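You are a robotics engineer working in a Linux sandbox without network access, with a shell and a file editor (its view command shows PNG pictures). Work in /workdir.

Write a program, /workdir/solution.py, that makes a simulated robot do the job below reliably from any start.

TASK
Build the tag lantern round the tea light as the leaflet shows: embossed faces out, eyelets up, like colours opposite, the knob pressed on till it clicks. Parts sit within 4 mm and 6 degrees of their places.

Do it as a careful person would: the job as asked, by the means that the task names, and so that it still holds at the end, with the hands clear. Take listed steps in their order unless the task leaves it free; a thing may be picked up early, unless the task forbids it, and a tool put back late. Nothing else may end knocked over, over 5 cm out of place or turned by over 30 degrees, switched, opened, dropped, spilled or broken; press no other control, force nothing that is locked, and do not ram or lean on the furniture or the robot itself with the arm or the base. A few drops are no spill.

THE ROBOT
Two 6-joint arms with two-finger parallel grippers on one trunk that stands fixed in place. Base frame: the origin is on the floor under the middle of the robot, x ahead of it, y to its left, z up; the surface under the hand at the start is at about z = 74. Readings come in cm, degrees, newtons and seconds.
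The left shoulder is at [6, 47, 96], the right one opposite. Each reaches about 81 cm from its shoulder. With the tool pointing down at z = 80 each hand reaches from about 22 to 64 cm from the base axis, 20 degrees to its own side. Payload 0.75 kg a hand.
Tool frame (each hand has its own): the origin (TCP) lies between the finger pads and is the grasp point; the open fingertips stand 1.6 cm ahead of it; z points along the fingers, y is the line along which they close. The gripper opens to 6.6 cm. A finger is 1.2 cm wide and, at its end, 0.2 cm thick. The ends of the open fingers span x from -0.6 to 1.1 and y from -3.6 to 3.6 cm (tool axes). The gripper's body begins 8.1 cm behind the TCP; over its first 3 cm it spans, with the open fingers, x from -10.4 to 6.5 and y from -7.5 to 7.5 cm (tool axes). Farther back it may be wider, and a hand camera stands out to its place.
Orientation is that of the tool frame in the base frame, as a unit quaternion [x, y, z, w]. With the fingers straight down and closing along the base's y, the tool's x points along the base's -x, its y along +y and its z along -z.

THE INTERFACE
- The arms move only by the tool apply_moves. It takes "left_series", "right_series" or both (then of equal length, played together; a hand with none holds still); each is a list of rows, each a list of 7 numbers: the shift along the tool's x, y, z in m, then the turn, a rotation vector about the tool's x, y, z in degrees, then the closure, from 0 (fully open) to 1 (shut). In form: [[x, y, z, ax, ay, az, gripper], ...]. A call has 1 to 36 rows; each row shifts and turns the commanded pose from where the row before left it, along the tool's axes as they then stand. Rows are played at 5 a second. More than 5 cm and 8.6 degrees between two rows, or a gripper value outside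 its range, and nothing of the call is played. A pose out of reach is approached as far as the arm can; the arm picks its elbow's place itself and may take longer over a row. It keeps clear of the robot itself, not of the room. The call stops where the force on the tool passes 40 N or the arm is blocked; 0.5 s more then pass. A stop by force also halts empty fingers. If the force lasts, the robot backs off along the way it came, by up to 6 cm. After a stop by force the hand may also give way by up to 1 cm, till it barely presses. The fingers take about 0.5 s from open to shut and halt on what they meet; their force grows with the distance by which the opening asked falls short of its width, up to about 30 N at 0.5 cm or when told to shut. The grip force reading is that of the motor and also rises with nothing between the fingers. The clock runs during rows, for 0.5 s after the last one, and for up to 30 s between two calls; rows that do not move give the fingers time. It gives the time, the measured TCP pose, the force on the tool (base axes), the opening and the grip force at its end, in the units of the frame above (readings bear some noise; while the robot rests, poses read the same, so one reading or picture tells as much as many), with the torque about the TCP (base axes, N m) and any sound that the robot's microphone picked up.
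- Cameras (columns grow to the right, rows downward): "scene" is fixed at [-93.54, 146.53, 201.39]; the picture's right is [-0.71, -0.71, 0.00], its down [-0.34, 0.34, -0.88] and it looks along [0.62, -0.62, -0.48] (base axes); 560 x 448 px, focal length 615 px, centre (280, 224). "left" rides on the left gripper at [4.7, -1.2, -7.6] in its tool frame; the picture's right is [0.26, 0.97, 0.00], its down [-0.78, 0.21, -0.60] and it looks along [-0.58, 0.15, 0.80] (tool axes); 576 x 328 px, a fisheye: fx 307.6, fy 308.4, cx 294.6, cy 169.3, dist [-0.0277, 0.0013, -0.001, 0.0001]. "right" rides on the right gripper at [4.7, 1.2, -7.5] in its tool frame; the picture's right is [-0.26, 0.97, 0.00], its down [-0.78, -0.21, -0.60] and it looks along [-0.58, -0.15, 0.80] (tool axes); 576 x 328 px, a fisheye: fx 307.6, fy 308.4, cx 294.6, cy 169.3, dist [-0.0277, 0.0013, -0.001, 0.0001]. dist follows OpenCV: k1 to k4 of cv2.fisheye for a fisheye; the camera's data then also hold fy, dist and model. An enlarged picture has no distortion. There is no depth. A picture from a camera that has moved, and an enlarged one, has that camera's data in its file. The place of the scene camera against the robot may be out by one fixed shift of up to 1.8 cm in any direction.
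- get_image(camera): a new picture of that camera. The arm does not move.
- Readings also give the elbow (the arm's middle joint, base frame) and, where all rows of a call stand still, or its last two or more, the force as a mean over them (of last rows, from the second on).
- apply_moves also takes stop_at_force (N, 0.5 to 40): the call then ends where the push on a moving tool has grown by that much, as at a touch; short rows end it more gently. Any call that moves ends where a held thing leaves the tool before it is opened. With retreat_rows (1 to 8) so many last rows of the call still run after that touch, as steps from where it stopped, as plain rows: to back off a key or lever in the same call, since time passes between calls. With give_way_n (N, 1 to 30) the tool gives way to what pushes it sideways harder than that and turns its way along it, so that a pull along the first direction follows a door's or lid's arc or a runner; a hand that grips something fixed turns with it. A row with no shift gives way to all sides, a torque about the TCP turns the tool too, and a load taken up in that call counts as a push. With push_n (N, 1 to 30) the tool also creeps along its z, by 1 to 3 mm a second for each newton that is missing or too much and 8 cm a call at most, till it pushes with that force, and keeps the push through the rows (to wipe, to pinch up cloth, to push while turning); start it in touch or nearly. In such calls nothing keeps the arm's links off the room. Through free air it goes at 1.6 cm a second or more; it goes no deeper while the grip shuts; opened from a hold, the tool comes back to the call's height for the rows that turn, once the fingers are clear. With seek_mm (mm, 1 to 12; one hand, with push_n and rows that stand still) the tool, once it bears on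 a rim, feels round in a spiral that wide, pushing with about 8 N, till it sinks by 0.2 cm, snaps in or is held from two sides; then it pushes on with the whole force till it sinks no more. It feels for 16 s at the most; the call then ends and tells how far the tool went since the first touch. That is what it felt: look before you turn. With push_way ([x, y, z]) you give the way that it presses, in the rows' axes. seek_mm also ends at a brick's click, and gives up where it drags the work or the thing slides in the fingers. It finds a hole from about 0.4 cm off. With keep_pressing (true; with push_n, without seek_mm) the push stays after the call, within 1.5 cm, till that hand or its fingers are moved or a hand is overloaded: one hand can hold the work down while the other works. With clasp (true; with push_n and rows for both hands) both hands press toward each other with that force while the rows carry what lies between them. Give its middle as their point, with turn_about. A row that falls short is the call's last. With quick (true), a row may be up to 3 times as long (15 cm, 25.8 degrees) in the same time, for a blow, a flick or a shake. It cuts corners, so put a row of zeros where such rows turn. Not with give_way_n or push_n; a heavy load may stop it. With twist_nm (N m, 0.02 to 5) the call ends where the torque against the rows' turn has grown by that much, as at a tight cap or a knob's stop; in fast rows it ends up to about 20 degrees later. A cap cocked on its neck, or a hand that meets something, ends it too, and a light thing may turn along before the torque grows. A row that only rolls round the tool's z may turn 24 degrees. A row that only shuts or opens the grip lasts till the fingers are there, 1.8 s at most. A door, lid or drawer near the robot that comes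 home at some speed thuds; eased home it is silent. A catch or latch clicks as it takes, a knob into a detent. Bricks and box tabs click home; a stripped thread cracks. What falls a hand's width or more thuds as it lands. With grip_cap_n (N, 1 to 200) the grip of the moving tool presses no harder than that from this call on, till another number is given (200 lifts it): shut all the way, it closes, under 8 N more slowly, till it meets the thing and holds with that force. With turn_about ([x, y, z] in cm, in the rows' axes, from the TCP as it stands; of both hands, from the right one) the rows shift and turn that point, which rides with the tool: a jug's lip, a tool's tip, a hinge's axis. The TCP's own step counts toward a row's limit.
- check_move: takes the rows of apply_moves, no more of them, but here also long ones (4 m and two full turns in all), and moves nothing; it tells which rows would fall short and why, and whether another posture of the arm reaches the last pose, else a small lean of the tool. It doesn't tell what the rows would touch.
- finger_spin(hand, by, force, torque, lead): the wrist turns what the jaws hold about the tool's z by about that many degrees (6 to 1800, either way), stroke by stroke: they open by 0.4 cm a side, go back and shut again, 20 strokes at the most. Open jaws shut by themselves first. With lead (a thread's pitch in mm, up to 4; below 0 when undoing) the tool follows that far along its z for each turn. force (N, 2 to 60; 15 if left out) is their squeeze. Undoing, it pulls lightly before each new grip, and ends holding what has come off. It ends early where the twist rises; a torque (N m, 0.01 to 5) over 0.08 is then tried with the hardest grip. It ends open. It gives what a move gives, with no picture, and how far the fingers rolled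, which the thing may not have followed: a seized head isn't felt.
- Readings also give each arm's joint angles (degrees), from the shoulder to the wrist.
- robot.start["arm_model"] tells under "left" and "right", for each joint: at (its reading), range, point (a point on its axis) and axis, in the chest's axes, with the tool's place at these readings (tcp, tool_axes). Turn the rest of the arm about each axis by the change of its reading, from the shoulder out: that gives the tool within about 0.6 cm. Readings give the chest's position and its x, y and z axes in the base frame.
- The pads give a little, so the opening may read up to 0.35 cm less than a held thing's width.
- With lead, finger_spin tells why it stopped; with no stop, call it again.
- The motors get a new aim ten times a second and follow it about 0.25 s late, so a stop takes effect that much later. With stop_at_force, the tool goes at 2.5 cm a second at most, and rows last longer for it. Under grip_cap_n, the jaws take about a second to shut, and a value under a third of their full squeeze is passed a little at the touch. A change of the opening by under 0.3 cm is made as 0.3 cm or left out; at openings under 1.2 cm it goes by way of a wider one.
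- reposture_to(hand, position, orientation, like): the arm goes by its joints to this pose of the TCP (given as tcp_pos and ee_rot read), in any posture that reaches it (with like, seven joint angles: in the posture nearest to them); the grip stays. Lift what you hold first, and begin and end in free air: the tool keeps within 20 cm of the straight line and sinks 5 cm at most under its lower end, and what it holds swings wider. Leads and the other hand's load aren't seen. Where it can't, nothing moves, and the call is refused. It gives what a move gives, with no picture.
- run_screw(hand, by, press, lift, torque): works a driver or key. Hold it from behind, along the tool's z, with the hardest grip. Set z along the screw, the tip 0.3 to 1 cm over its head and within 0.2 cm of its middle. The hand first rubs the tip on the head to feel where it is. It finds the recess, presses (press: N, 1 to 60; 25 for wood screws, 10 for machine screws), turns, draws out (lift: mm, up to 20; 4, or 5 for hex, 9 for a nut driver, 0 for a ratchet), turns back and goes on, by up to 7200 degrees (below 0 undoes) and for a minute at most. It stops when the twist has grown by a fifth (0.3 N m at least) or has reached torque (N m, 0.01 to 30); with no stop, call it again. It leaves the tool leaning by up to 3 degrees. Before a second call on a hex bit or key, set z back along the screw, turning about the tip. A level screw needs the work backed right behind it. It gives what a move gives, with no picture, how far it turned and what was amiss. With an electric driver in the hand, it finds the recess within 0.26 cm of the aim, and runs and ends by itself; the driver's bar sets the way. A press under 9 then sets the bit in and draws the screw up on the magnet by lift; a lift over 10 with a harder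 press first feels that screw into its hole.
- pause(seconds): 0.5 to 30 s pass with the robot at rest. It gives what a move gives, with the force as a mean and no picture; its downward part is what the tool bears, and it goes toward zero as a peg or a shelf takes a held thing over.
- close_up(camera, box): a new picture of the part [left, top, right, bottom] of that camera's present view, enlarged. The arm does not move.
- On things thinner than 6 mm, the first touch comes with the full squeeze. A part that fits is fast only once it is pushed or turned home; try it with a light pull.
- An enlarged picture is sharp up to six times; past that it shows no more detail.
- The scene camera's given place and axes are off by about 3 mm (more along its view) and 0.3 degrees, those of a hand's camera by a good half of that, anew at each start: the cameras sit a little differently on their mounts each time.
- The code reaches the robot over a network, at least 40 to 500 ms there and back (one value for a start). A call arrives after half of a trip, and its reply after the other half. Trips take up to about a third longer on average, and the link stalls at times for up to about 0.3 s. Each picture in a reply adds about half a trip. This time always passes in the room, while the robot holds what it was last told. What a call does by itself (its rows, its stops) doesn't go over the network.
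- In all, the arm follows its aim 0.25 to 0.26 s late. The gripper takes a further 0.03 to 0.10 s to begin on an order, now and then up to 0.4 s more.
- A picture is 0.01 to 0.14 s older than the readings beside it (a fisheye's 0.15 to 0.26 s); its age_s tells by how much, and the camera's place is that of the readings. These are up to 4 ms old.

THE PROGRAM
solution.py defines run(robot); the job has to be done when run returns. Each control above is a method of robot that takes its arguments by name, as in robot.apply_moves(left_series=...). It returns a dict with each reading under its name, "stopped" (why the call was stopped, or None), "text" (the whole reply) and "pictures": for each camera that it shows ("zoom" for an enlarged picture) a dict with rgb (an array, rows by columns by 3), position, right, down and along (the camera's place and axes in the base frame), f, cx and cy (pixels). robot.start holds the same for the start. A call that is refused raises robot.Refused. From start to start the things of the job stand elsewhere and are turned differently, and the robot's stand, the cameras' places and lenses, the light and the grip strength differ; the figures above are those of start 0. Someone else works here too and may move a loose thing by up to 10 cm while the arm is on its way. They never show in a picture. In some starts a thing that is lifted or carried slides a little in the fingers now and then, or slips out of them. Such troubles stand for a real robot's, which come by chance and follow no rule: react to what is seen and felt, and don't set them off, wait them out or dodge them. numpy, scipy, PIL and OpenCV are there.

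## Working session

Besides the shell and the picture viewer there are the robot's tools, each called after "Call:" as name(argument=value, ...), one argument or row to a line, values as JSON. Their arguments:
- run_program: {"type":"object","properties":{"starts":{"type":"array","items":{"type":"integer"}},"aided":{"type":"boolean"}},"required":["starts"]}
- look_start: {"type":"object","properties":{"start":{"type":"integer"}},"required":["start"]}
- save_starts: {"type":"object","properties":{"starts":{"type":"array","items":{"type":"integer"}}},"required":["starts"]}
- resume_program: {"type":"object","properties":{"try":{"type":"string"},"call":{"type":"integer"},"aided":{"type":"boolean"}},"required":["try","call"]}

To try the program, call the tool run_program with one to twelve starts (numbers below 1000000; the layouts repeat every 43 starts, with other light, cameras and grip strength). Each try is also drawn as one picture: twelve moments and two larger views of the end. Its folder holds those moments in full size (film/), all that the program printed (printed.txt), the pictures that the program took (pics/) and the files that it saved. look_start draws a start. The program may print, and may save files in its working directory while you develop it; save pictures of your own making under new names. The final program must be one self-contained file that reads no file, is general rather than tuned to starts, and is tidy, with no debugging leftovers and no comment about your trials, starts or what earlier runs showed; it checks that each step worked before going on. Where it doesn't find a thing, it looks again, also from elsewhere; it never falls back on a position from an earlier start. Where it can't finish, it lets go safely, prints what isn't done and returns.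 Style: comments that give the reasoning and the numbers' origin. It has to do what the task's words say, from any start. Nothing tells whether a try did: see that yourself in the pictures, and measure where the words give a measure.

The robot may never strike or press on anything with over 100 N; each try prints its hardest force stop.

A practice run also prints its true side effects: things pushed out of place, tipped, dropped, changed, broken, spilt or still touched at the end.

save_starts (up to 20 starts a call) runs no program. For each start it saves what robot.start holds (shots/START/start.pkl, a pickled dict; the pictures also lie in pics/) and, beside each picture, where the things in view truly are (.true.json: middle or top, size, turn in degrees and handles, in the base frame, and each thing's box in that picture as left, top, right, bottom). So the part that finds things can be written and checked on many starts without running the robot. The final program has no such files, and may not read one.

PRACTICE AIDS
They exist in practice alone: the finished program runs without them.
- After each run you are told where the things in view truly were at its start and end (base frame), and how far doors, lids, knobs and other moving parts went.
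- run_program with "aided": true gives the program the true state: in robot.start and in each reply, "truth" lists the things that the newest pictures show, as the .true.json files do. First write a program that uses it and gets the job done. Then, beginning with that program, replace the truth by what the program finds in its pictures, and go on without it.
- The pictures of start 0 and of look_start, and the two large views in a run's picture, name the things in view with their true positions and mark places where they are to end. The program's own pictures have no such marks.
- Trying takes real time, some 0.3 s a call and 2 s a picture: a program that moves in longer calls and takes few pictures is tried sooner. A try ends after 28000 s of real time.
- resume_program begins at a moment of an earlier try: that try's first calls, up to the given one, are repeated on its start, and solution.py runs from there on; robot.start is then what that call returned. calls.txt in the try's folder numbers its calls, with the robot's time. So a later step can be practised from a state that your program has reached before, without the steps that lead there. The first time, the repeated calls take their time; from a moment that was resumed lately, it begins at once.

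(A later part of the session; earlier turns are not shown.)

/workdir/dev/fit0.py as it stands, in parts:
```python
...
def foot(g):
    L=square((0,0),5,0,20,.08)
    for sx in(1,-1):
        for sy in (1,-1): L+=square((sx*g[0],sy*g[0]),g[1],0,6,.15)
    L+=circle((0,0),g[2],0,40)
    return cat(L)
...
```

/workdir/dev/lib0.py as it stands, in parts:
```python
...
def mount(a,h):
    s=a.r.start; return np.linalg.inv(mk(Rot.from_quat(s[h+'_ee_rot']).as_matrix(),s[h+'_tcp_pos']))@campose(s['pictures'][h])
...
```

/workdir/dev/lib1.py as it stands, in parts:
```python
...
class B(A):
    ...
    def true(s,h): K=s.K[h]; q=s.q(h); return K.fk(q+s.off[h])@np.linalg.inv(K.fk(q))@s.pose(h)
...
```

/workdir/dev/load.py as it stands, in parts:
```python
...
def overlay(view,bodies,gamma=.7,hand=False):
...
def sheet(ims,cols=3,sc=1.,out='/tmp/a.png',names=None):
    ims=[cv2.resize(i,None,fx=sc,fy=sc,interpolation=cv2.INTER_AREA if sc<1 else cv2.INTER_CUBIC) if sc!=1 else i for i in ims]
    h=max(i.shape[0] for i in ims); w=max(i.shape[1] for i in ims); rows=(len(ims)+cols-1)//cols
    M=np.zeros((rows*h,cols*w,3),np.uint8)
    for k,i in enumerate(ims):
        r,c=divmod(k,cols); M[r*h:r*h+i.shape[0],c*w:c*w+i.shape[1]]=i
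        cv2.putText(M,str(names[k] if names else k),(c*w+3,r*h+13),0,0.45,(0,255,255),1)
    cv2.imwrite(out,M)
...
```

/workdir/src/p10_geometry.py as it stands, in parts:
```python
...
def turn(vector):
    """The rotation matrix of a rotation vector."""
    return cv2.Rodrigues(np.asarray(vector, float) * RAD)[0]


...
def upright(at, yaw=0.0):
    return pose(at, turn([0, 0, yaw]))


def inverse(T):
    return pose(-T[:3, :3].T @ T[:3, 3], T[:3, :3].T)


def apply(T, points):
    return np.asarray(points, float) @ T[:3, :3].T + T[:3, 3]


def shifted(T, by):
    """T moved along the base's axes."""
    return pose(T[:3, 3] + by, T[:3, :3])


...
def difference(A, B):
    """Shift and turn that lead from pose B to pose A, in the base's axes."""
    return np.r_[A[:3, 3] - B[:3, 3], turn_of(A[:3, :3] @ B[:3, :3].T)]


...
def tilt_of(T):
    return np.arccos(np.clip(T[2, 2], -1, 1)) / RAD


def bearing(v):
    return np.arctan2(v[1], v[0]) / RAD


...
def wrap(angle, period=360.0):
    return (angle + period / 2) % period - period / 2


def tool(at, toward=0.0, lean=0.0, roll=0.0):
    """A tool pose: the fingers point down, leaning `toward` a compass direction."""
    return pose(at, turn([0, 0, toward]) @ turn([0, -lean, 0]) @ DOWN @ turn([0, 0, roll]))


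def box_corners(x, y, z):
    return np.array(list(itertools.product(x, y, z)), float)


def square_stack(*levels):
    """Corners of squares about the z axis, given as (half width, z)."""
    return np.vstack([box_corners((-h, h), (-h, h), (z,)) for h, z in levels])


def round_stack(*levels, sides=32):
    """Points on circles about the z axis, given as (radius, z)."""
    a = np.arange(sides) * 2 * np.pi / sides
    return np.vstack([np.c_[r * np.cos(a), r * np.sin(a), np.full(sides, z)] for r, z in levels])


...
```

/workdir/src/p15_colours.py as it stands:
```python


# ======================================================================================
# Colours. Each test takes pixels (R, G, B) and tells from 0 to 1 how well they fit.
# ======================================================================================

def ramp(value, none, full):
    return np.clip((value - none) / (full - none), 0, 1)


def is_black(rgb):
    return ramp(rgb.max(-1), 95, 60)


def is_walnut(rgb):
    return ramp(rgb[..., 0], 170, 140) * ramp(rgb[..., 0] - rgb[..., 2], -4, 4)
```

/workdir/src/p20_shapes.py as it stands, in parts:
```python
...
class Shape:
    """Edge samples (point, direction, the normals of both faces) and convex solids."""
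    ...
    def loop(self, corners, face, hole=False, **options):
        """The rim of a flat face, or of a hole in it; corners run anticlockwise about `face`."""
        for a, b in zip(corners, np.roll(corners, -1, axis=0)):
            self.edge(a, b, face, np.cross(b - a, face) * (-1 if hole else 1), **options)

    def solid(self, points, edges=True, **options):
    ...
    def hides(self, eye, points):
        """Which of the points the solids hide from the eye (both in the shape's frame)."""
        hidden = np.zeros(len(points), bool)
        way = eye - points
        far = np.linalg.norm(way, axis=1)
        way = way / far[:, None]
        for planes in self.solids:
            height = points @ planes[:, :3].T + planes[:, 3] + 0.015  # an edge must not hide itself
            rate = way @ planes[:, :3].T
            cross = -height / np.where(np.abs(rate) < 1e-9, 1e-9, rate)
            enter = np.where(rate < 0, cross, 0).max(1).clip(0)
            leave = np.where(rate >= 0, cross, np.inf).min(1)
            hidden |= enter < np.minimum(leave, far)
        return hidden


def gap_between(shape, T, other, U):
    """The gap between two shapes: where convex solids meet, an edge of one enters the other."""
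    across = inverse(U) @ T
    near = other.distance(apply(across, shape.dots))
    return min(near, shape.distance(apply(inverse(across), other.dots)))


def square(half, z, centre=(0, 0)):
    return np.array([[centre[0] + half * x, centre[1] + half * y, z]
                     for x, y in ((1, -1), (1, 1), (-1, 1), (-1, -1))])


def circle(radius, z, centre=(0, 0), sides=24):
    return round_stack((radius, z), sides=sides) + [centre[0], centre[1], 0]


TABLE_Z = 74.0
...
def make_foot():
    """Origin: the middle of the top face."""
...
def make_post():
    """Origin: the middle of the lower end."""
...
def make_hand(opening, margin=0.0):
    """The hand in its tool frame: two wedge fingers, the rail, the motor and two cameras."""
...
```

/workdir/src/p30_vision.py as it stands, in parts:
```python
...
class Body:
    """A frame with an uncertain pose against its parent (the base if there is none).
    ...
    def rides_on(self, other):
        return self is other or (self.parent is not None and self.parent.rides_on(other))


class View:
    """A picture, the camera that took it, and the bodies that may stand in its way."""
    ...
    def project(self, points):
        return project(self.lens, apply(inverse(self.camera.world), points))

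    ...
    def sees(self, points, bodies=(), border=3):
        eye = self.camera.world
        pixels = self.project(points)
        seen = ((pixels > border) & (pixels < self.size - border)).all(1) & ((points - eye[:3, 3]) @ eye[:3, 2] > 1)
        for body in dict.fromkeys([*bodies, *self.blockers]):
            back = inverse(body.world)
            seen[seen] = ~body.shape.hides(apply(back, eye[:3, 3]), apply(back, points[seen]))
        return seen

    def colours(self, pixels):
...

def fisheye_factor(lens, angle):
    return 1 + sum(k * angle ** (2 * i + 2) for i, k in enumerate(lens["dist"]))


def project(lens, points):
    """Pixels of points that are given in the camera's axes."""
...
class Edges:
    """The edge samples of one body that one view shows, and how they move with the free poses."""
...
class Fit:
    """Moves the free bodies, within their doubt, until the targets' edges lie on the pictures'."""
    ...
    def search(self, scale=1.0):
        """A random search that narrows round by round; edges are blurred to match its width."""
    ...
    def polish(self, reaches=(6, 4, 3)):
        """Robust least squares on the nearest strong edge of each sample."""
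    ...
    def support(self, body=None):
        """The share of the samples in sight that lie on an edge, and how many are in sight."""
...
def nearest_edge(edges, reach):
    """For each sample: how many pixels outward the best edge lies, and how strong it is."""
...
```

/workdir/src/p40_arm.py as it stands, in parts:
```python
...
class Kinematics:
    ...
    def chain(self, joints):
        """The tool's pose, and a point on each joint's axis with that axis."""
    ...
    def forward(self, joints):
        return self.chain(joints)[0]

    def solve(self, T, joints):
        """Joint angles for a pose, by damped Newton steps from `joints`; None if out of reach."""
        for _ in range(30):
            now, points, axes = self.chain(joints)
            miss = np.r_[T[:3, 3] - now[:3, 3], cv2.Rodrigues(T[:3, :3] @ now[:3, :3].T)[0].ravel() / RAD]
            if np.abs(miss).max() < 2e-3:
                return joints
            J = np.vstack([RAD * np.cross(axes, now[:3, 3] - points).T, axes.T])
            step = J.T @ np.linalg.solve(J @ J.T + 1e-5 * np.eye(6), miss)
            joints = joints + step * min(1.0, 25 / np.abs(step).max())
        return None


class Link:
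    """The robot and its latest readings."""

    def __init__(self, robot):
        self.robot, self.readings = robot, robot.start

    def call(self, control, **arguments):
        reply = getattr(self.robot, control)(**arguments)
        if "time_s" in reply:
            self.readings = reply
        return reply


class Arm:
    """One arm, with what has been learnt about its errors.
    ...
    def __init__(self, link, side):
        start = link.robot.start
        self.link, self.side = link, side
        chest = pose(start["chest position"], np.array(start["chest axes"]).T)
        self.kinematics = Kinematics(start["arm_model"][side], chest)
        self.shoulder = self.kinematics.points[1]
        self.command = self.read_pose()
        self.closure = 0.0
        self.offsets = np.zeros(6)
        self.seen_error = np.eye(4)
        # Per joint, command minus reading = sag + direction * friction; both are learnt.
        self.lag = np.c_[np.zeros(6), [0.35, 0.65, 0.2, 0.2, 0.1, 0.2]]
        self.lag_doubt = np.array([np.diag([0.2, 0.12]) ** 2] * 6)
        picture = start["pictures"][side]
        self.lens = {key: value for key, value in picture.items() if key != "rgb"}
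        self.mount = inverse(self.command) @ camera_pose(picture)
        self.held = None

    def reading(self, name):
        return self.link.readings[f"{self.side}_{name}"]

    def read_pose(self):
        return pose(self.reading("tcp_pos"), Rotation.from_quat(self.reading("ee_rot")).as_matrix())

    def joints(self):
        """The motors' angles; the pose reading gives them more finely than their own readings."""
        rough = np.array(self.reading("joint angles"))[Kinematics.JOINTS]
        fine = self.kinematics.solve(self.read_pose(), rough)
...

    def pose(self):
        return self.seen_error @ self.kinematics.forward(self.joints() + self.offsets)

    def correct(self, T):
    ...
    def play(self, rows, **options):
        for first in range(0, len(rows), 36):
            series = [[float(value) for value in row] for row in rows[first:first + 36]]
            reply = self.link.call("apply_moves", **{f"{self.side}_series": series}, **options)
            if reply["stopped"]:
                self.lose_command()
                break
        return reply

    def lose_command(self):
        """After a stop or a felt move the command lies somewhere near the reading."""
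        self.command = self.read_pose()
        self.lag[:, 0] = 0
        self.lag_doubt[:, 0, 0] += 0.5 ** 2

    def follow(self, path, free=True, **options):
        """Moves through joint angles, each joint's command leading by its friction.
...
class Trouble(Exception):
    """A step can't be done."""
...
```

```bash
cd /workdir && python - <<'E'
p='src/p40_arm.py'; s=open(p).read()
s=s.replace('''    def solve(self, T, joints):
        """Joint angles for a pose, by damped''','''    def posture(self, T):
        """Rough joint angles for a pose, elbow up and wrist bent down; None if out of reach.

        By the arm model both links are 30.3 cm long, the upper one is set off by 11.3
        degrees, and the TCP lies 20 cm beyond the wrist."""
        wrist = T[:3, 3] - 20 * T[:3, 2] - self.points[1]
        far = np.linalg.norm(wrist)
        if far > 60.5:
            return None
        bend, slope = np.arccos(far / 60.6) / RAD, np.arccos(wrist[2] / far) / RAD
        R = turn([0, -slope - bend, 0]) @ turn([0, 0, -bearing(wrist)]) @ T[:3, :3]
        return np.array([bearing(wrist), slope - bend - 11.3, 2 * bend + 11.3, bearing(R[:, 2]), tilt_of(R),
                         bearing([-R[2, 0], R[2, 1]])])

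    def solve(self, T, joints):
        """Joint angles for a pose, by damped''')
s=s.replace('''        self.held = None

    def reading''','''        self.held = None
        self.refresh()

    def refresh(self):
        """New bodies for the hand and its camera; earlier pictures keep theirs."""
        self.hand = Body(self.pose(), make_hand(round(self.reading("opening"), 1)), doubt=self.doubt, name=self.side)
        self.camera = Body(self.mount, parent=self.hand)
        if self.held:
            self.held.parent = self.hand

    def reading''')
s=s.replace('''        self.seen_error = np.eye(4)
        # Per''','''        self.seen_error = np.eye(4)
        self.doubt = RAW_DOUBT
        # Per''')
s=s.replace('''    def pose(self):
        return self.seen_error @ self.kinematics.forward(self.joints() + self.offsets)
''','''    def pose(self, joints=None):
        return self.seen_error @ self.kinematics.forward((self.joints() if joints is None else joints) + self.offsets)

    def posture(self, T):
        """Rough motor angles for a true pose, or None where the arm would move badly."""
        joints = self.kinematics.posture(T)
        if joints is None:
            return None
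        joints = joints - self.offsets
        # A nearly straight elbow or wrist makes the arm stall or swing round.
        fine = joints[2] > 24 and 14 < joints[4] < 122 and abs(joints[3]) < 125 and abs(joints[5]) < 168
        return joints if fine and -100 < joints[1] < 67 and joints[2] < 165 else None

    def bodies(self, joints=None, opening=None):
        """The hand, the forearm and what is held, as (shape, pose), here or at other joint angles."""
        T, points, axes = self.kinematics.chain((self.joints() if joints is None else joints) + self.offsets)
        T = self.seen_error @ T
        forearm = pose(points[2], np.c_[np.cross(axes[2], axes[3]), axes[2], axes[3]])
        hand = self.hand.shape if opening is None else make_hand(opening)
        return [(hand, T), (FOREARM, forearm)] + ([(self.held.shape, T @ self.held.T)] if self.held else [])
''')
s=s.replace('''                self.lose_command()
                break
        return reply''','''                self.lose_command()
                break
        self.refresh()
        return reply''')
s=s.replace('''class Link:''','''# How far a hand may truly be from its readings: at first, and once the offsets are known.
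RAW_DOUBT = (1.2, 1.2, 0.8, 3.5, 3.5, 3.0)
HAND_DOUBT = (0.25, 0.25, 0.25, 0.5, 0.5, 0.7)


class Link:''')
open(p,'w').write(s)
p='src/p20_shapes.py'; s=open(p).read()
s+='''

def make_block(x, y, z):
    return Shape().solid(box_corners(x, y, z), edges=False)


FOREARM = make_block((-3.2, 3.2), (-3.2, 3.2), (-3, 33))
FOOT, POST = make_foot(), make_post()
'''
open(p,'w').write(s)
p='src/p30_vision.py'; s=open(p).read()
s=s.replace('''        for body in dict.fromkeys([*bodies, *self.blockers]):
            back = inverse(body.world)
            seen[seen] = ~body.shape.hides(apply(back, eye[:3, 3]), apply(back, points[seen]))
        return seen
''','''        blockers = [(body.shape, body.world) for body in dict.fromkeys([*bodies, *self.blockers])]
        seen[seen] = in_sight(eye[:3, 3], points[seen], blockers)
        return seen
''')
s=s.replace('''def fisheye_factor''','''def in_sight(eye, points, blockers):
    """Which of the points the eye sees past the blockers, given as (shape, pose)."""
    seen = np.ones(len(points), bool)
    for shape, T in blockers:
        back = inverse(T)
        seen[seen] = ~shape.hides(apply(back, eye), apply(back, points[seen]))
    return seen


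def fisheye_factor''',1)
open(p,'w').write(s)
p='src/p20_shapes.py'; s=open(p).read()
s=s.replace('''        way = eye - points
        far =''','''        if not len(points) or (np.maximum(eye, points.max(0)) < self.low).any() or (
                np.minimum(eye, points.min(0)) > self.high).any():
            return hidden
        way = eye - points
        far =''')
open(p,'w').write(s)
E
cat > src/p50_cell.py <<'E'


# ======================================================================================
# The cell: both arms among the things, free paths, and looking.
# ======================================================================================

def strain(joints):
    """0 for an easy posture; about 1 for a stretched elbow or a straight or twisted wrist."""
    return (ramp(joints[2], 50, 24) ** 2 + ramp(joints[4], 35, 14) ** 2 + ramp(joints[4], 105, 122) ** 2
            + 0.5 * (joints[3] / 90) ** 2 + (joints[5] / 165) ** 4)


class Cell:
    def __init__(self, robot):
        self.link = Link(robot)
        self.left, self.right = Arm(self.link, "left"), Arm(self.link, "right")
        self.table = Body(np.eye(4), make_block((15, 100), (-75, 75), (60, TABLE_Z)), name="table")
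        self.furniture = [self.table, Body(np.eye(4), make_block((-25, 20), (-65, 65), (60, 86)), name="stand")]
        self.things = []

    def other(self, arm):
        return self.right if arm is self.left else self.left

    def obstacles(self, arm, ignore=()):
        """All that this arm must keep clear of, as (shape, pose)."""
        standing = [body for body in self.furniture + self.things if body not in ignore and not (
            body.rides_on(self.left.hand) or body.rides_on(self.right.hand))]
        return [(body.shape, body.world) for body in standing]

    def room(self, mine, obstacles, enough=0.0):
        """The least gap between two sets of (shape, pose); it stops short once under `enough`."""
        least = 6.0
        for shape, T in mine:
            for other, U in obstacles:
                least = min(least, gap_between(shape, T, other, U))
                if least < enough:
                    return least
        return least

    def choose(self, arm, options, obstacles, margin=0.35):
        """The best of several plans, each (cost, [(tool pose, opening), ...], whatever else).

        Strained postures and narrow gaps add to the cost."""
        ranked = []
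        for cost, stations, *rest in options:
            postures = []
            for T, _ in stations:
                postures.append(arm.posture(T))
                if postures[-1] is None:
                    break
            else:
                ranked.append((cost + max(map(strain, postures)), postures, stations, rest))
        best, best_cost = None, np.inf
        for cost, postures, stations, rest in sorted(ranked, key=lambda plan: plan[0]):
            if cost >= best_cost:
                break
            least = 6.0
            for joints, (T, opening) in zip(postures, stations):
                if least >= margin:
                    least = min(least, self.room([(make_hand(opening), T), arm.bodies(joints)[1]], obstacles, margin))
            cost += 1.5 * ramp(least, margin + 1.0, margin) ** 2
            if least >= margin and cost < best_cost:
                best, best_cost = ([T for T, _ in stations], *rest), cost
        return best

    def travel(self, arm, T, margin=1.5):
        """Goes to a pose by the joints, over whatever stands between."""
        arm.seen_error = np.eye(4)
        first, last = arm.joints(), arm.posture(T)
        last = None if last is None else arm.solve(T, last)
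        if last is None:
            raise Trouble(f"the {arm.side} arm can't reach {np.round(T[:3, 3])}")
        obstacles = self.obstacles(arm) + self.other(arm).bodies()
        gap = lambda joints, enough=-9: self.room(arm.bodies(joints), obstacles, enough)
        need = min(margin, gap(first) - 0.15, gap(last) - 0.15)
        lift = np.array([0, -1, 0, 0, 0.7, 0])  # the shoulder draws back and the wrist makes up for most of it
        routes = [[first, last]] + [
            [first, first + up * a * lift, last + up * b * lift, last]
            for up in (6, 12, 20, 30, 42) for a, b in ((1, 0.4), (0.4, 1), (1, 1))]
        for route in routes:
            path = pace(route)
            if all(gap(joints, need) >= need for joints in path[len(path) // 2:] + path[:len(path) // 2]):
                arm.follow(path)
                return
        raise Trouble(f"the {arm.side} arm has no free way to {np.round(T[:3, 3])}")

    def picture(self, arm, points=None, pad=0.6):
        """An enlarged picture of these points and `pad` cm round them, or the camera's whole view."""
        blockers = [arm.hand, self.other(arm).hand] + self.things
        if points is None:
            return View(self.link.call("get_image", camera=arm.side)["pictures"][arm.side], arm.camera, blockers)
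        local = apply(inverse(arm.camera.world), points)
        pixels = project(arm.lens, local)
        pad *= arm.lens["f"] / np.linalg.norm(local, axis=1).min()
        low, high = np.maximum(pixels.min(0) - pad, 0), np.minimum(pixels.max(0) + pad, HAND_PICTURE)
        half = np.minimum(max(48, (high - low).max() / 2), HAND_PICTURE / 2)  # 96 pixels make a sixfold zoom
        middle = np.clip((low + high) / 2, half, HAND_PICTURE - half)
        box = [int(value) for value in (*(middle - half), *(middle + half))]
        return View(self.link.call("close_up", camera=arm.side, box=box)["pictures"]["zoom"], arm.camera, blockers)

    def viewpoint(self, arm, points, distance, slant, azimuth=None, extra=(), sight=None):
        """A free pose from which the camera sees the points, from about `distance` cm away,
        `slant` degrees off the vertical and, if given, looking toward one of the `azimuth` directions.

        `extra` lists further obstacles; `sight` what may hide the points, if not the obstacles."""
        middle = points.mean(0)
        obstacles = self.obstacles(arm) + list(extra)
        radial = bearing(middle - arm.shoulder)
        ranked = []
        for toward, lean, roll, up, far in itertools.product(
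                range(-75, 76, 15), (0, 15, 30, 45, 60), (0, -45, 45, -90, 90), (15, 3), (1, 1.2, 1.45, 1.75)):
            T = tool((0, 0, 0), radial + toward, lean, roll)
            way = T[:3, :3] @ arm.mount[:3, :3] @ [0, -np.sin(up * RAD), np.cos(up * RAD)]
            cost = ((np.arccos(-way[2]) / RAD - slant) / 15) ** 2 + 3 * (far - 1) + abs(roll) / 300 + 0.2 * (up < 10)
            if azimuth is not None:
                cost += (np.abs(wrap(bearing(way) - np.array(azimuth))).min() / 20) ** 2
            if cost < 6:
                eye = middle - way * distance * far
                T[:3, 3] = eye - T[:3, :3] @ arm.mount[:3, 3]
                joints = arm.posture(T)
                if joints is not None:
                    ranked.append((cost + strain(joints), joints, T, eye))
        best, best_cost = None, np.inf
        for cost, joints, T, eye in sorted(ranked, key=lambda option: option[0]):
            if cost >= best_cost:
                break
            mine = arm.bodies(joints)
            cost += 8 * (1 - in_sight(eye, points, (obstacles if sight is None else sight) + mine).mean())
            if cost < best_cost and self.room(mine, obstacles, 2.5) >= 2.5:
                best, best_cost = T, cost
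        if best is None:
            raise Trouble(f"the {arm.side} hand finds no place to look from")
        return best


def pace(route):
    """Joint angles along a route, one set for a row, with a gentle start and end."""
    route = np.array(route)
    # About 3 cm or 7 degrees of the tool's motion make one step.
    lengths = np.abs(np.diff(route, axis=0) / [3, 3, 4, 7, 7, 7]).max(1) + 1e-6
    marks = np.r_[0, np.cumsum(lengths)]
    count = int(1.4 * marks[-1]) + 2
    at = marks[-1] * (1 - np.cos(np.pi * np.arange(1, count + 1) / count)) / 2
    return list(np.array([np.interp(at, marks, column) for column in route.T]).T)


HAND_PICTURE = np.array([576, 328])
E
cat > dev/exp.py <<'E'
from load import *
LOG=open('log.txt','w')
def log(*a): print(*a,file=LOG,flush=True)
def th(robot,name): return [t for t in robot.start['truth'] if name in t['name']]
def alltruth(start):
    import json
    d={}
    for f in glob.glob(f'/workdir/shots/{start}/pics/*.true.json'):
        x=json.load(open(f)); x=x if isinstance(x,list) else x.get('things',x)
        for t in x: d[(t['name'],tuple(t['centre']))]=t
    return list(d.values())
def lookpose(arm,c,dist,toward,lean,roll=0,up=16):
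    T=tool([0,0,0],toward,lean,roll); M=arm.mount
    d=M[:3,:3]@np.array([0,-np.sin(up*RAD),np.cos(up*RAD)])
    T[:3,3]=np.array(c)-T[:3,:3]@(M[:3,3]+d*dist); return T
def calib(cell,arm,foot):
    c=foot.at; H=bearing(c-arm.shoulder); obs=[]; K=arm.kinematics
    for k,(dist,dh,lean) in enumerate([(30,0,15),(27,20,30),(27,-20,20)]):
        cell.travel(arm,lookpose(arm,c,dist,H+dh,lean),margin=4); h=arm.hand; v=cell.picture(arm,apply(foot.world,FOOT.corners),pad=4)
        f=Fit([v],[foot],[h]).search().run(); obs.append((arm.joints(),h.T))
        arm.offsets=least_squares(lambda x:np.r_[np.concatenate([difference(K.forward(q+x),T)/[.2,.2,.3,.3,.3,.3] for q,T in obs]),x/4],np.zeros(6)).x
    arm.doubt=HAND_DOUBT; arm.refresh()
    log('off',arm.side,arm.offsets,f.support())
park={'left':tool([32,40,105],-20,0),'right':tool([32,-40,105],20,0)}
NSAVE=[0]
def save(name,ims,cols=None,sc=1.):
    NSAVE[0]+=1; sheet(ims,cols or len(ims),sc,out='v%03d_%s.jpg'%(NSAVE[0],name))
def truth_world(cell,robot):
    """rough bodies from the truth"""
    W={}
    f=th(robot,'foot')[0]; W['foot']=Body(upright(f['centre'][:2]+[76.2],f['yaw']),FOOT,name='foot')
    W['posts']=[Body(upright(t['centre'][:2]+[74.8],t['yaw']),POST,name='post') for t in th(robot,'grooved post')]
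    cell.things+=[W['foot']]+W['posts']
    for nm in('tea light','frame','copper','knob','pierced'):
        W[nm]=[]
        for t in th(robot,nm):
            a,b,c=np.array(t['size'])/2
            if nm=='pierced': b,c=c,b
            B=Body(upright(t['centre'],t['yaw']),make_block((-a,a),(-b,b),(-c,c)),name=t['name']); W[nm].append(B); cell.things.append(B)
    return W
E
cat > solution.py <<'E'
import sys; sys.path.insert(0,'/workdir/dev')
from exp import *
def run(robot):
    cell=Cell(robot); L,R=cell.left,cell.right; W=truth_world(cell,robot); foot=W['foot']
    cell.travel(R,park['right']); calib(cell,L,foot); cell.travel(L,park['left']); calib(cell,R,foot); out=[]
    tags=sorted(W['pierced'],key=lambda b:b.at[0]); posts=sorted(W['posts'],key=lambda b:b.at[1])
    for arm,items in((R,[W['copper'][0],W['knob'][0],tags[0],tags[1],foot]),(L,[W['tea light'][0],W['frame'][0],posts[0]])):
        for b in items:
            pts=apply(b.world,b.shape.corners); H=bearing(b.at-arm.shoulder)
            for sl,az in((15,None),(50,[H-40]),(50,[H+40]),(72,[H])):
                t0=time.time()
                try: T=cell.viewpoint(arm,pts,14+np.ptp(pts,axis=0).max()*.7,sl,az,sight=cell.obstacles(arm,[b])); t1=time.time(); cell.travel(arm,T)
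                except Trouble as e: log(b.name,e); continue
                v=cell.picture(arm,pts,pad=1.); log(b.name,sl,t1-t0,time.time()-t1,difference(arm.pose(),T))
                out.append((b.name,b.world,dict(v.lens,rgb=v.rgb.astype('u1')),arm.hand.T,arm.mount,arm.side))
        cell.travel(arm,park[arm.side])
    pickle.dump(out,open('out.pkl','wb'))
E
python -c "
import sys; sys.path.insert(0,'dev')
from load import *
class Rb: start=pickle.load(open('shots/1/start.pkl','rb'))
c=Cell(Rb); a=c.right
for k in range(3):
  q=np.array([30,10,80,20,60,-40.])+np.random.randn(6)*15; print(q,a.kinematics.posture(a.kinematics.forward(q)))
t=time.time(); print(c.viewpoint(a,np.array([[45,0,76.],[46,1,76]]),20,50),time.time()-t, len(a.hand.shape.dots))
"
```

```text
[ 13.6   18.65  45.14 -11.74  68.53 -15.5 ] [ 13.61  18.32  45.34 -11.72  68.62 -15.48]
[ 20.28  20.79  88.09  25.35  43.28 -60.38] [ 20.26  20.22  88.21  25.21  43.66 -60.12]
[ 36.41  10.15  70.54  14.2   53.28 -41.39] [ 36.4    9.7   70.68  14.18  53.55 -41.28]
[[-0.81 -0.35  0.47 38.13]
 [-0.3   0.94  0.17 -1.51]
 [-0.5   0.   -0.87 84.3 ]
 [ 0.    0.    0.    1.  ]] 0.10273241996765137 842
```

Call:
run_program(
  starts=[10],
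  aided=true,
)

```text
start 10: the program ran to its end; ended at 226 s after 85 calls; force stops 0; side effects: none; picture: runs/013_start10/film.png
truly, at the start (base frame, cm): lantern foot middle [38.7, -4.3, 75.1], turned 88.0 degrees; battery tea light middle [45.5, 23.1, 76.6], turned 59.0 degrees; grooved post middle [56.0, 34.8, 81.5], turned -86.0 degrees; grooved post middle [56.4, 28.8, 81.5], turned -86.0 degrees; grooved post middle [56.8, 22.8, 81.5], turned -86.0 degrees; grooved post middle [57.2, 16.9, 81.5], turned -86.0 degrees; pink pierced tag middle [49.0, -23.0, 80.2], turned -90.0 degrees; teal pierced tag middle [49.0, -34.0, 80.2], turned -90.0 degrees; pink pierced tag middle [55.0, -34.0, 80.2], turned -90.0 degrees; teal pierced tag middle [55.0, -23.0, 80.2], turned -90.0 degrees; lantern top frame middle [42.4, 37.7, 75.6], turned -155.0 degrees; copper roof middle [33.8, -32.2, 77.5], turned -159.0 degrees; roof knob middle [42.0, -48.1, 75.0], turned -8.0 degrees; lantern tag board middle [45.0, -28.5, 75.5], turned -90.0 degrees; lantern post board middle [48.1, 25.3, 75.1], turned -86.0 degrees; lantern leaflet middle [76.7, -5.0, 87.3], turned -92.0 degrees
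truly, at the end (base frame, cm): lantern foot middle [38.7, -4.3, 75.1], turned 88.0 degrees; battery tea light middle [45.5, 23.1, 76.6], turned 59.0 degrees; grooved post middle [56.0, 34.8, 81.5], turned -86.0 degrees; grooved post middle [56.4, 28.8, 81.5], turned -86.0 degrees; grooved post middle [56.8, 22.8, 81.5], turned -86.0 degrees; grooved post middle [57.2, 16.9, 81.5], turned -86.0 degrees; pink pierced tag middle [49.0, -23.0, 80.2], turned -90.0 degrees; teal pierced tag middle [49.0, -34.0, 80.2], turned -90.0 degrees; pink pierced tag middle [55.0, -34.0, 80.2], turned -90.0 degrees; teal pierced tag middle [55.0, -23.0, 80.2], turned -90.0 degrees; lantern top frame middle [42.4, 37.7, 75.6], turned -155.0 degrees; copper roof middle [33.8, -32.2, 77.5], turned -159.0 degrees; roof knob middle [42.0, -48.1, 75.0], turned -8.0 degrees; lantern tag board middle [45.0, -28.5, 75.5], turned -90.0 degrees; lantern post board middle [48.1, 25.3, 75.1], turned -86.0 degrees
```

```bash
cd /workdir && cat runs/013_start10/log.txt && cat > dev/a7.py <<'E'
from load import *
out=pickle.load(open('runs/013_start10/out.pkl','rb'))
ims=[o[2]['rgb'][:,:,::-1] for o in out]
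sheet(ims[:16],4,.62,names=['%d %s'%(i,o[0]) for i,o in enumerate(out)])
sheet(ims[16:],4,.62,out='/tmp/b.png',names=['%d %s'%(i+16,o[0]) for i,o in enumerate(out[16:])])
E
python dev/a7.py
```

```text
off left [ 0.62  0.33 -0.64 -1.86  0.97  0.37] (0.9349902055170128, 260)
off right [-2.14  0.89 -1.49  3.02  3.84 -4.47] (0.9589091786589379, 260)
copper roof 15 0.0996863842010498 1.2711169719696045 [ 0.07  0.28  0.27  0.56 -0.37 -0.19]
copper roof 50 0.10059404373168945 1.1826684474945068 [ 0.15  0.02  0.03 -0.08 -0.04 -0.07]
copper roof 50 0.09160470962524414 2.2238731384277344 [ 0.15  0.36  0.24  1.   -0.73 -0.43]
copper roof 72 0.11346936225891113 1.207451581954956 [ 0.41  0.15  0.09  0.33 -0.99  0.1 ]
roof knob 15 0.40532946586608887 1.6685690879821777 [ 0.33 -0.07  0.24  0.14 -0.56 -0.65]
roof knob 50 0.2818028926849365 1.2437074184417725 [ 0.2  -0.03  0.04  0.17 -0.07 -0.12]
roof knob 50 0.24325871467590332 2.3479504585266113 [-0.16  0.29 -0.07  0.68 -0.06 -0.13]
roof knob 72 0.20816588401794434 1.145507574081421 [ 0.24  0.3   0.28  0.53 -0.26  0.47]
pink pierced tag 15 0.09378981590270996 1.9588375091552734 [ 0.52 -0.53 -0.12 -1.01 -0.57 -0.52]
pink pierced tag 50 0.09574437141418457 1.3325574398040771 [ 0.12 -0.28 -0.14 -0.36 -0.48 -0.04]
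pink pierced tag 50 0.0990440845489502 2.4073243141174316 [ 0.11 -0.27  0.21  0.15 -0.16 -0.61]
pink pierced tag 72 0.09126067161560059 1.5255143642425537 [ 0.29  0.12  0.36  0.22 -0.86  0.04]
teal pierced tag 15 0.09741997718811035 1.3315796852111816 [-0.12  0.05 -0.17  0.14  0.47  0.33]
teal pierced tag 50 0.09975886344909668 1.3412678241729736 [ 0.03  0.08  0.19 -0.21 -0.05  0.13]
teal pierced tag 50 0.09389472007751465 2.241811513900757 [-0.19 -0.02 -0.13  0.11  0.23 -0.48]
teal pierced tag 72 0.08715987205505371 1.165450096130371 [ 0.14  0.01  0.15 -0.13 -0.44  0.1 ]
foot 15 0.09551692008972168 1.7109227180480957 [ 0.36 -0.22 -0.25 -0.51 -0.56 -0.15]
foot 50 0.09290480613708496 1.013695478439331 [ 0.26 -0.25 -0.61 -1.31 -0.29  0.18]
foot 50 0.09225249290466309 1.7719428539276123 [ 0.28 -0.2   0.1  -0.39 -0.41 -0.75]
foot 72 0.10617923736572266 1.0775632858276367 [ 0.23 -0.2   0.15 -0.22 -0.53 -0.35]
battery tea light 15 0.09998226165771484 1.5016987323760986 [-0.23 -0.59 -0.08 -0.13  0.35 -0.28]
battery tea light 50 0.09219789505004883 1.501746654510498 [-0.28 -0.82 -0.18 -0.84  0.31 -0.95]
battery tea light 50 0.09753894805908203 1.859450340270996 [ 0.23  0.19  0.24 -0.34 -0.46  0.28]
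battery tea light 72 0.08614039421081543 1.5010576248168945 [-0.16 -0.49  0.08 -0.66  0.47 -0.46]
lantern top frame 15 0.09655046463012695 1.5801794528961182 [-0.25  0.19 -0.03 -0.2   0.12  0.3 ]
lantern top frame 50 0.09033036231994629 1.296994924545288 [-0.11 -0.35 -0.05 -1.14  0.39 -0.46]
lantern top frame 50 0.09310102462768555 1.8175289630889893 [ 0.44 -0.33  0.32 -0.66 -0.98 -0.31]
lantern top frame 72 0.1066896915435791 1.6723356246948242 [-0.18 -0.48 -0.1  -1.24  0.28 -0.35]
post 15 0.08145785331726074 2.68442702293396 [ 0.28  0.8   0.07  0.9  -0.25  1.49]
post 50 0.08931446075439453 1.9291629791259766 [ 0.13  0.28 -0.46  0.62  0.48  0.85]
post 50 0.09068894386291504 1.837301254272461 [ 0.07 -0.17  0.49 -0.08 -0.72 -0.03]
post 72 0.08833789825439453 1.609062671661377 [ 0.02  0.06 -0.07 -0.3   0.32  0.22]
```

View /tmp/a.png

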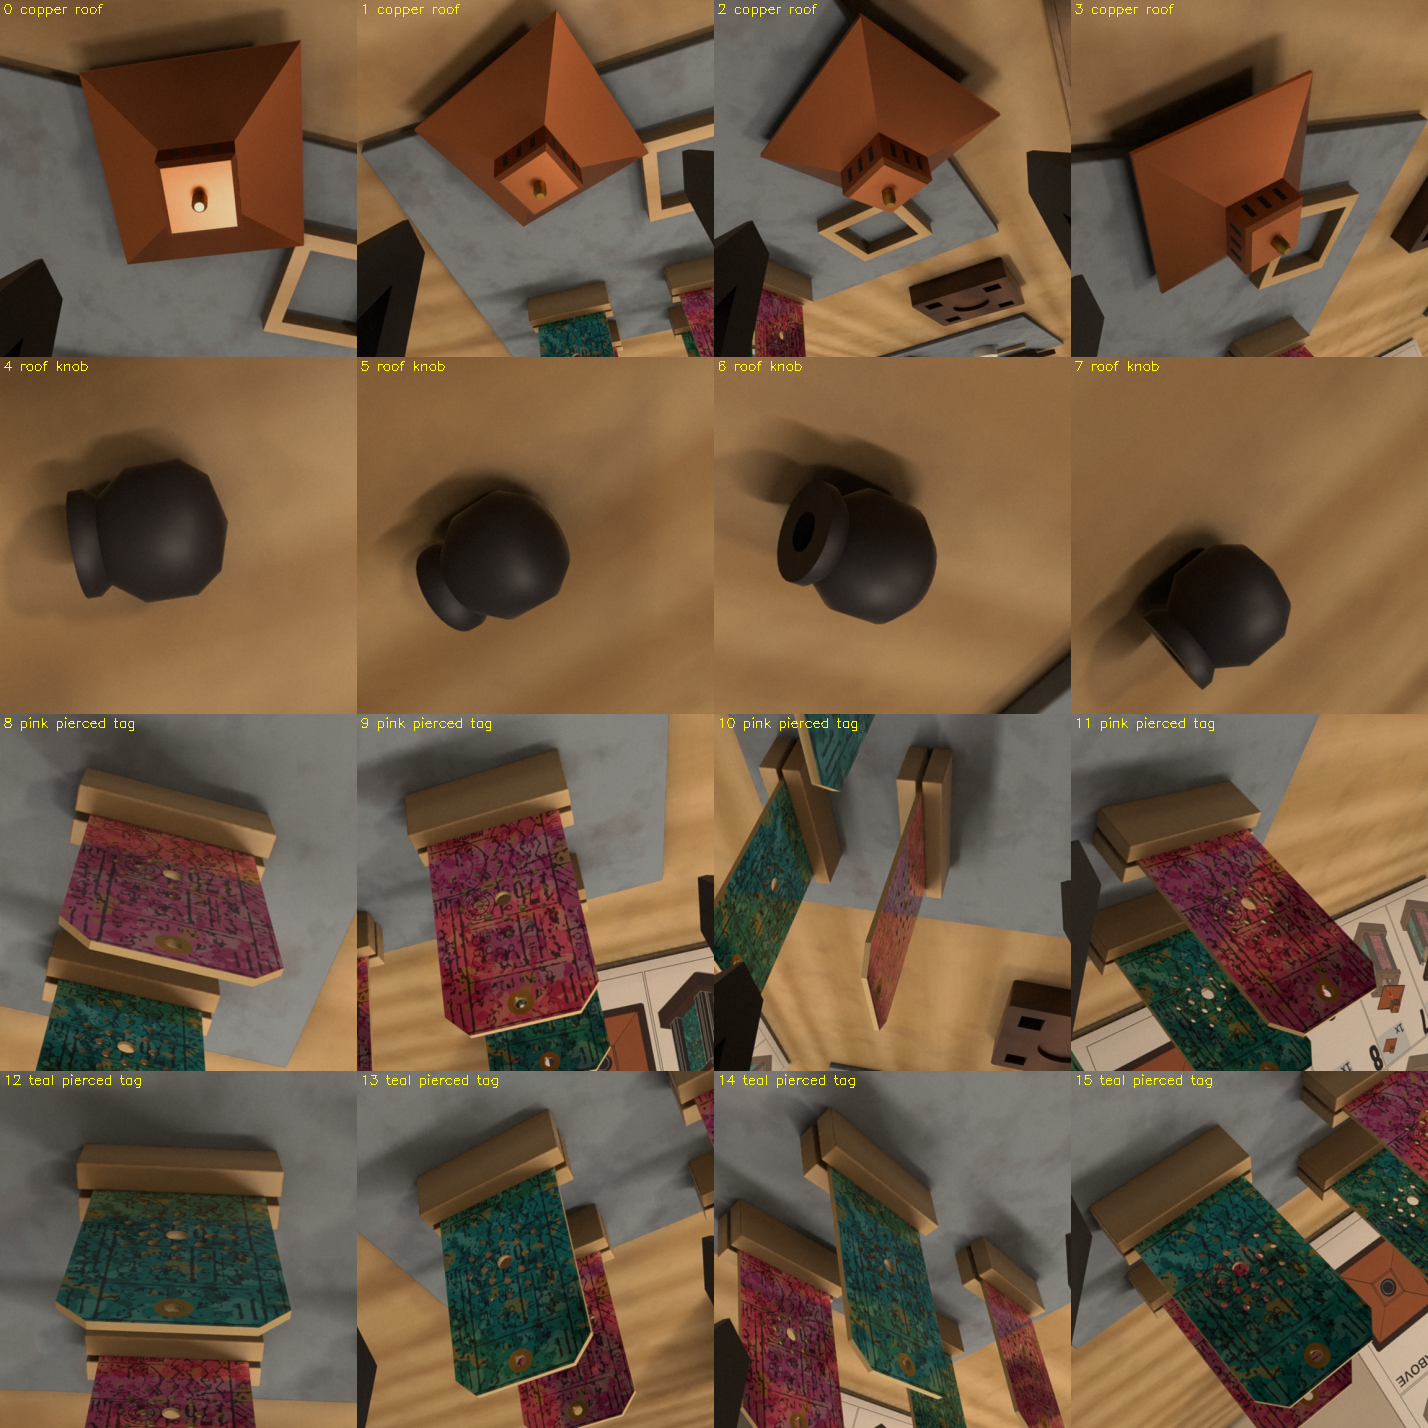

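View /tmp/b.png

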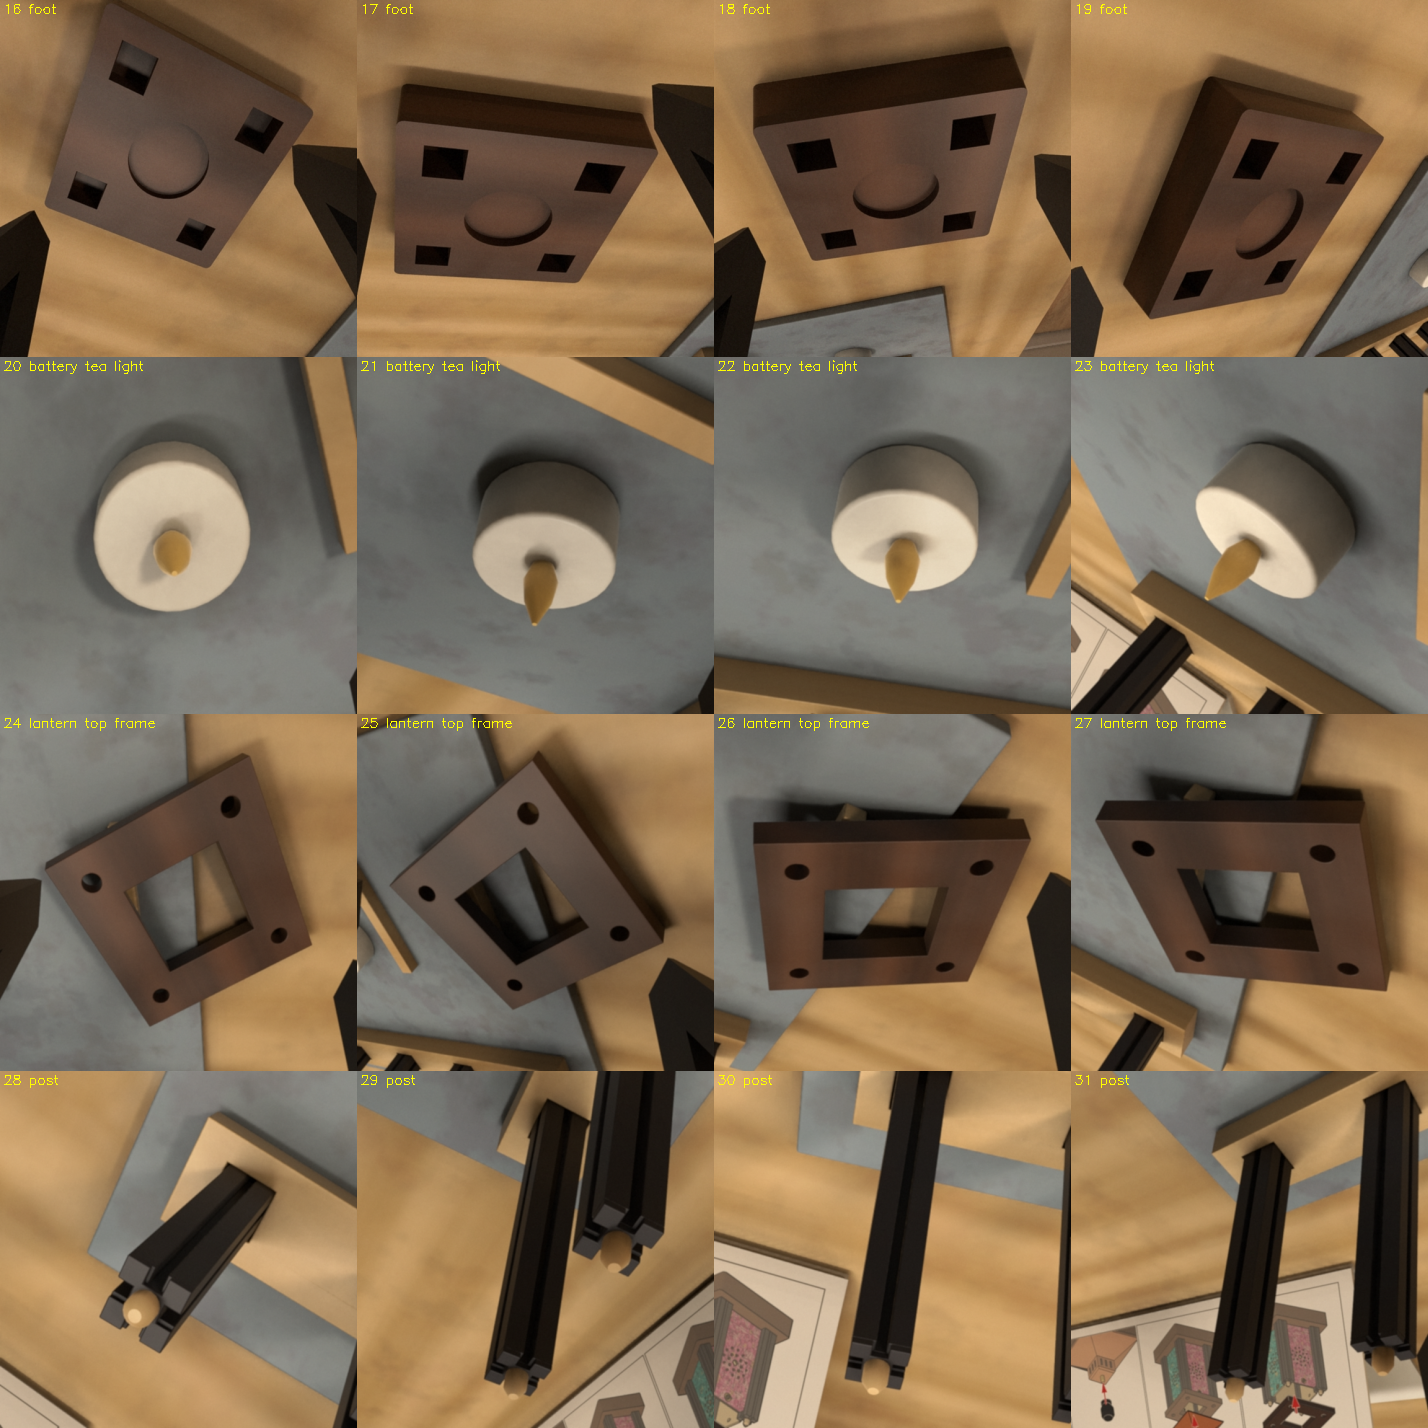

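```bash
cd /workdir && cat >> src/p15_colours.py <<'E'


def is_pink(rgb):
    red = rgb[..., 0] + 8
    return ramp(rgb[..., 1] / red, 0.66, 0.54) * ramp((rgb[..., 2] - rgb[..., 1]) / red, -0.10, -0.02)


def is_teal(rgb):
    return ramp((rgb[..., 1] - rgb[..., 0]) / (rgb[..., 1] + 12), 0.04, 0.2)


def is_copper(rgb):
    red = rgb[..., 0] + 4
    return np.maximum(ramp(rgb[..., 1] / red, 0.64, 0.54) * ramp((rgb[..., 1] - rgb[..., 2]) / red, 0.02, 0.08),
                      0.7 * ramp(red, 215, 245))


def is_white(rgb):
    return ramp(rgb[..., 2] / (rgb[..., 0] + 4), 0.55, 0.68) * ramp(rgb[..., 1], 50, 80)
E
cat > dev/dims.py <<'E'
from load import *
out=pickle.load(open('runs/013_start10/out.pkl','rb'))
def roof(e=.2,h1=2.3,w1=1.3,w2=1.25,h2=3.6,pr=.25,ph=4.4):
    s=Shape(is_copper); s.solid(square_stack((4.3,0),(4.3,e),(w1,h1)),step=.3); s.solid(square_stack((w2,h1-.01),(w2,h2)),inner=True)
    s.solid(round_stack((pr,h2),(pr,ph),sides=16),inner=True); return s
def knob(r0=.78,z0=.3,r1=.6,z1=.45,r2=.92,z2=.8,r3=1.,z3=1.3,r4=.85,z4=1.8,r5=.45,z5=2.1):
    s=Shape(is_black); s.solid(round_stack((r0,0),(r0,z0),sides=24)); s.solid(round_stack((r1,z1),(r2,z2),(r3,z3),(r4,z4),(r5,z5),(.02,2.2),sides=24)); return s
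def tag(c=.65,d=.65,t=.1):
    s=Shape(lambda c:np.maximum(is_pink(c),is_teal(c))*.6+.4); s.solid(np.vstack([box_corners((-t,t),(-2.7,2.7),(0,10.8-d)),box_corners((-t,t),(c-2.7,2.7-c),(10.8,))])); return s
def tea(h=1.7):
    s=Shape(is_white); s.solid(round_stack((1.9,0),(1.9,h),sides=40)); return s
def frame(o=2.,r=.37,p=3.15,t=1.):
    s=Shape(is_walnut)
    for k in range(4): s.solid(box_corners((o,4.5),(-4.5,4.5),(0,t))@turn([0,0,90*k]),edges=False)
    s.loop(square(4.5,t),UP); s.loop(square(4.5,0)[::-1],-UP); s.loop(square(o,t),UP,hole=True,inner=True); s.loop(square(o,0)[::-1],-UP,hole=True,inner=True)
    for c in CORNERS: s.loop(circle(r,t,c*p/3.15,16),UP,hole=True,inner=True)
    return s
def foot(h=.825,p=3.15,r=2.,rd=.5,sd=1.6):
    shape = Shape(is_walnut)
    shape.solid(square_stack((5, -FOOT_HEIGHT), (5, 0)), edges=False); shape.solids=[]
    shape.loop(square(5, 0), UP, margin=0.5, step=0.3)
    for corner in CORNERS: shape.loop(square(h, 0, corner*p/3.15), UP, hole=True, inner=True, margin=0.12)
    shape.loop(circle(r, 0, sides=40), UP, hole=True, inner=True, step=0.4)
    return shape
def setup(ids,shape,T,doubt):
    b=Body(T,shape,doubt=doubt); V=[];H=[]
    for i in ids:
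        o=out[i]; h=Body(o[3],make_hand(6.6),doubt=HAND_DOUBT); H.append(h); V.append(View(o[2],Body(o[4],parent=h),[h]))
    return b,V,H
def score(V,b):
    m,w=(np.concatenate(p) for p in zip(*[nearest_edge(Edges(v,b,[b],[],most=900),6) for v in V]))
    return np.mean(ramp(w,.05,.4)/(1+(m/1.5)**2))
def tune(fn,ids,T,doubt,rounds=(.1,.05,.05,.02,.02,.01)):
    import inspect
    P={k:v.default for k,v in inspect.signature(fn).parameters.items()}
    b,V,H=setup(ids,fn(**P),T,doubt); Fit(V,[b],[b]).search().search(.5)
    for v,h in zip(V,H): Fit([v],[b],[h]).search(1.5).run()
    F=Fit(V,[b],[b]+H); F.polish((10,6,4)); best=score(V,b)
    for st in rounds:
        for k in P:
            for sg in(1,-1):
                while True:
                    Q=dict(P); Q[k]+=sg*st; keep=[n.T for n in F.free],b.shape; b.shape=fn(**Q); F.polish((4,)); s=score(V,b)
                    if s>best+1e-4: best=s;P=Q
                    else:
                        for n,t in zip(F.free,keep[0]): n.T=t
                        b.shape=keep[1]; break
    print(fn.__name__,{k:round(v,3) for k,v in P.items()},best,b.at,tilt_of(b.T),flush=True)
    return [overlay(v,[b]) for v in V]
if __name__=='__main__':
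    ims=[]
    for w in sys.argv[1:]:
        if w=='roof': ims+=tune(roof,range(4),shifted(out[0][1],[0,0,-1.8]),[.4,.4,.4,5,5,3],(.2,.1,.05,.02))
        if w=='knob': ims+=tune(knob,range(4,8),pose(out[4][1][:3,3],turn([0,0,KY:=float(__import__('os').environ.get('KY',0))])@turn([0,90,0]))@pose([0,0,-1.1]),[.3,.3,.3,30,30,0],(.06,.03,.015))
        if w=='tag': ims+=tune(tag,range(12,16),upright([49,-34,74.8],180),[.1,.1,.1,.5,.5,.5],(.05,.02,.01))
        if w=='tea': ims+=tune(tea,range(20,24),upright([45.5,23.1,74.8]),[.2,.2,.1,.1,.1,0],(.05,.02))
        if w=='frame': ims+=tune(frame,range(24,28),shifted(out[24][1],[0,0,-.5]),[.3,.3,.3,8,8,2],(.05,.02,.01))
        if w=='foot': ims+=tune(foot,range(16,20),out[16][1],[.1,.1,.1,.1,.1,.5],(.02,.01,.005))
    sheet(ims,4,.62)
E
timeout 550 python dev/dims.py roof tag tea frame foot
```

```text
roof {'e': 0.2, 'h1': 2.05, 'w1': 1.5, 'w2': 1.3, 'h2': 3.63, 'pr': 0.3, 'ph': 4.13} 0.7787925023863078 [ 33.41 -31.95  75.88] 1.6968910843448792
tag {'c': 0.73, 'd': 0.75, 't': 0.11} 0.5935086710307381 [ 49.08 -34.01  74.77] 0.2719582463381772
tea {'h': 1.65} 0.7627793036705013 [45.47 23.19 74.79] 0.05621171497140032
frame {'o': 2.21, 'r': 0.4, 'p': 3.16, 't': 0.98} 0.8862398845270776 [42.48 37.58 75.21] 11.34497436373757
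foot {'h': 0.82, 'p': 3.16, 'r': 1.99, 'rd': 0.5, 'sd': 1.6} 0.9376988294041043 [38.61 -4.34 76.14] 0.09620344168142915
```

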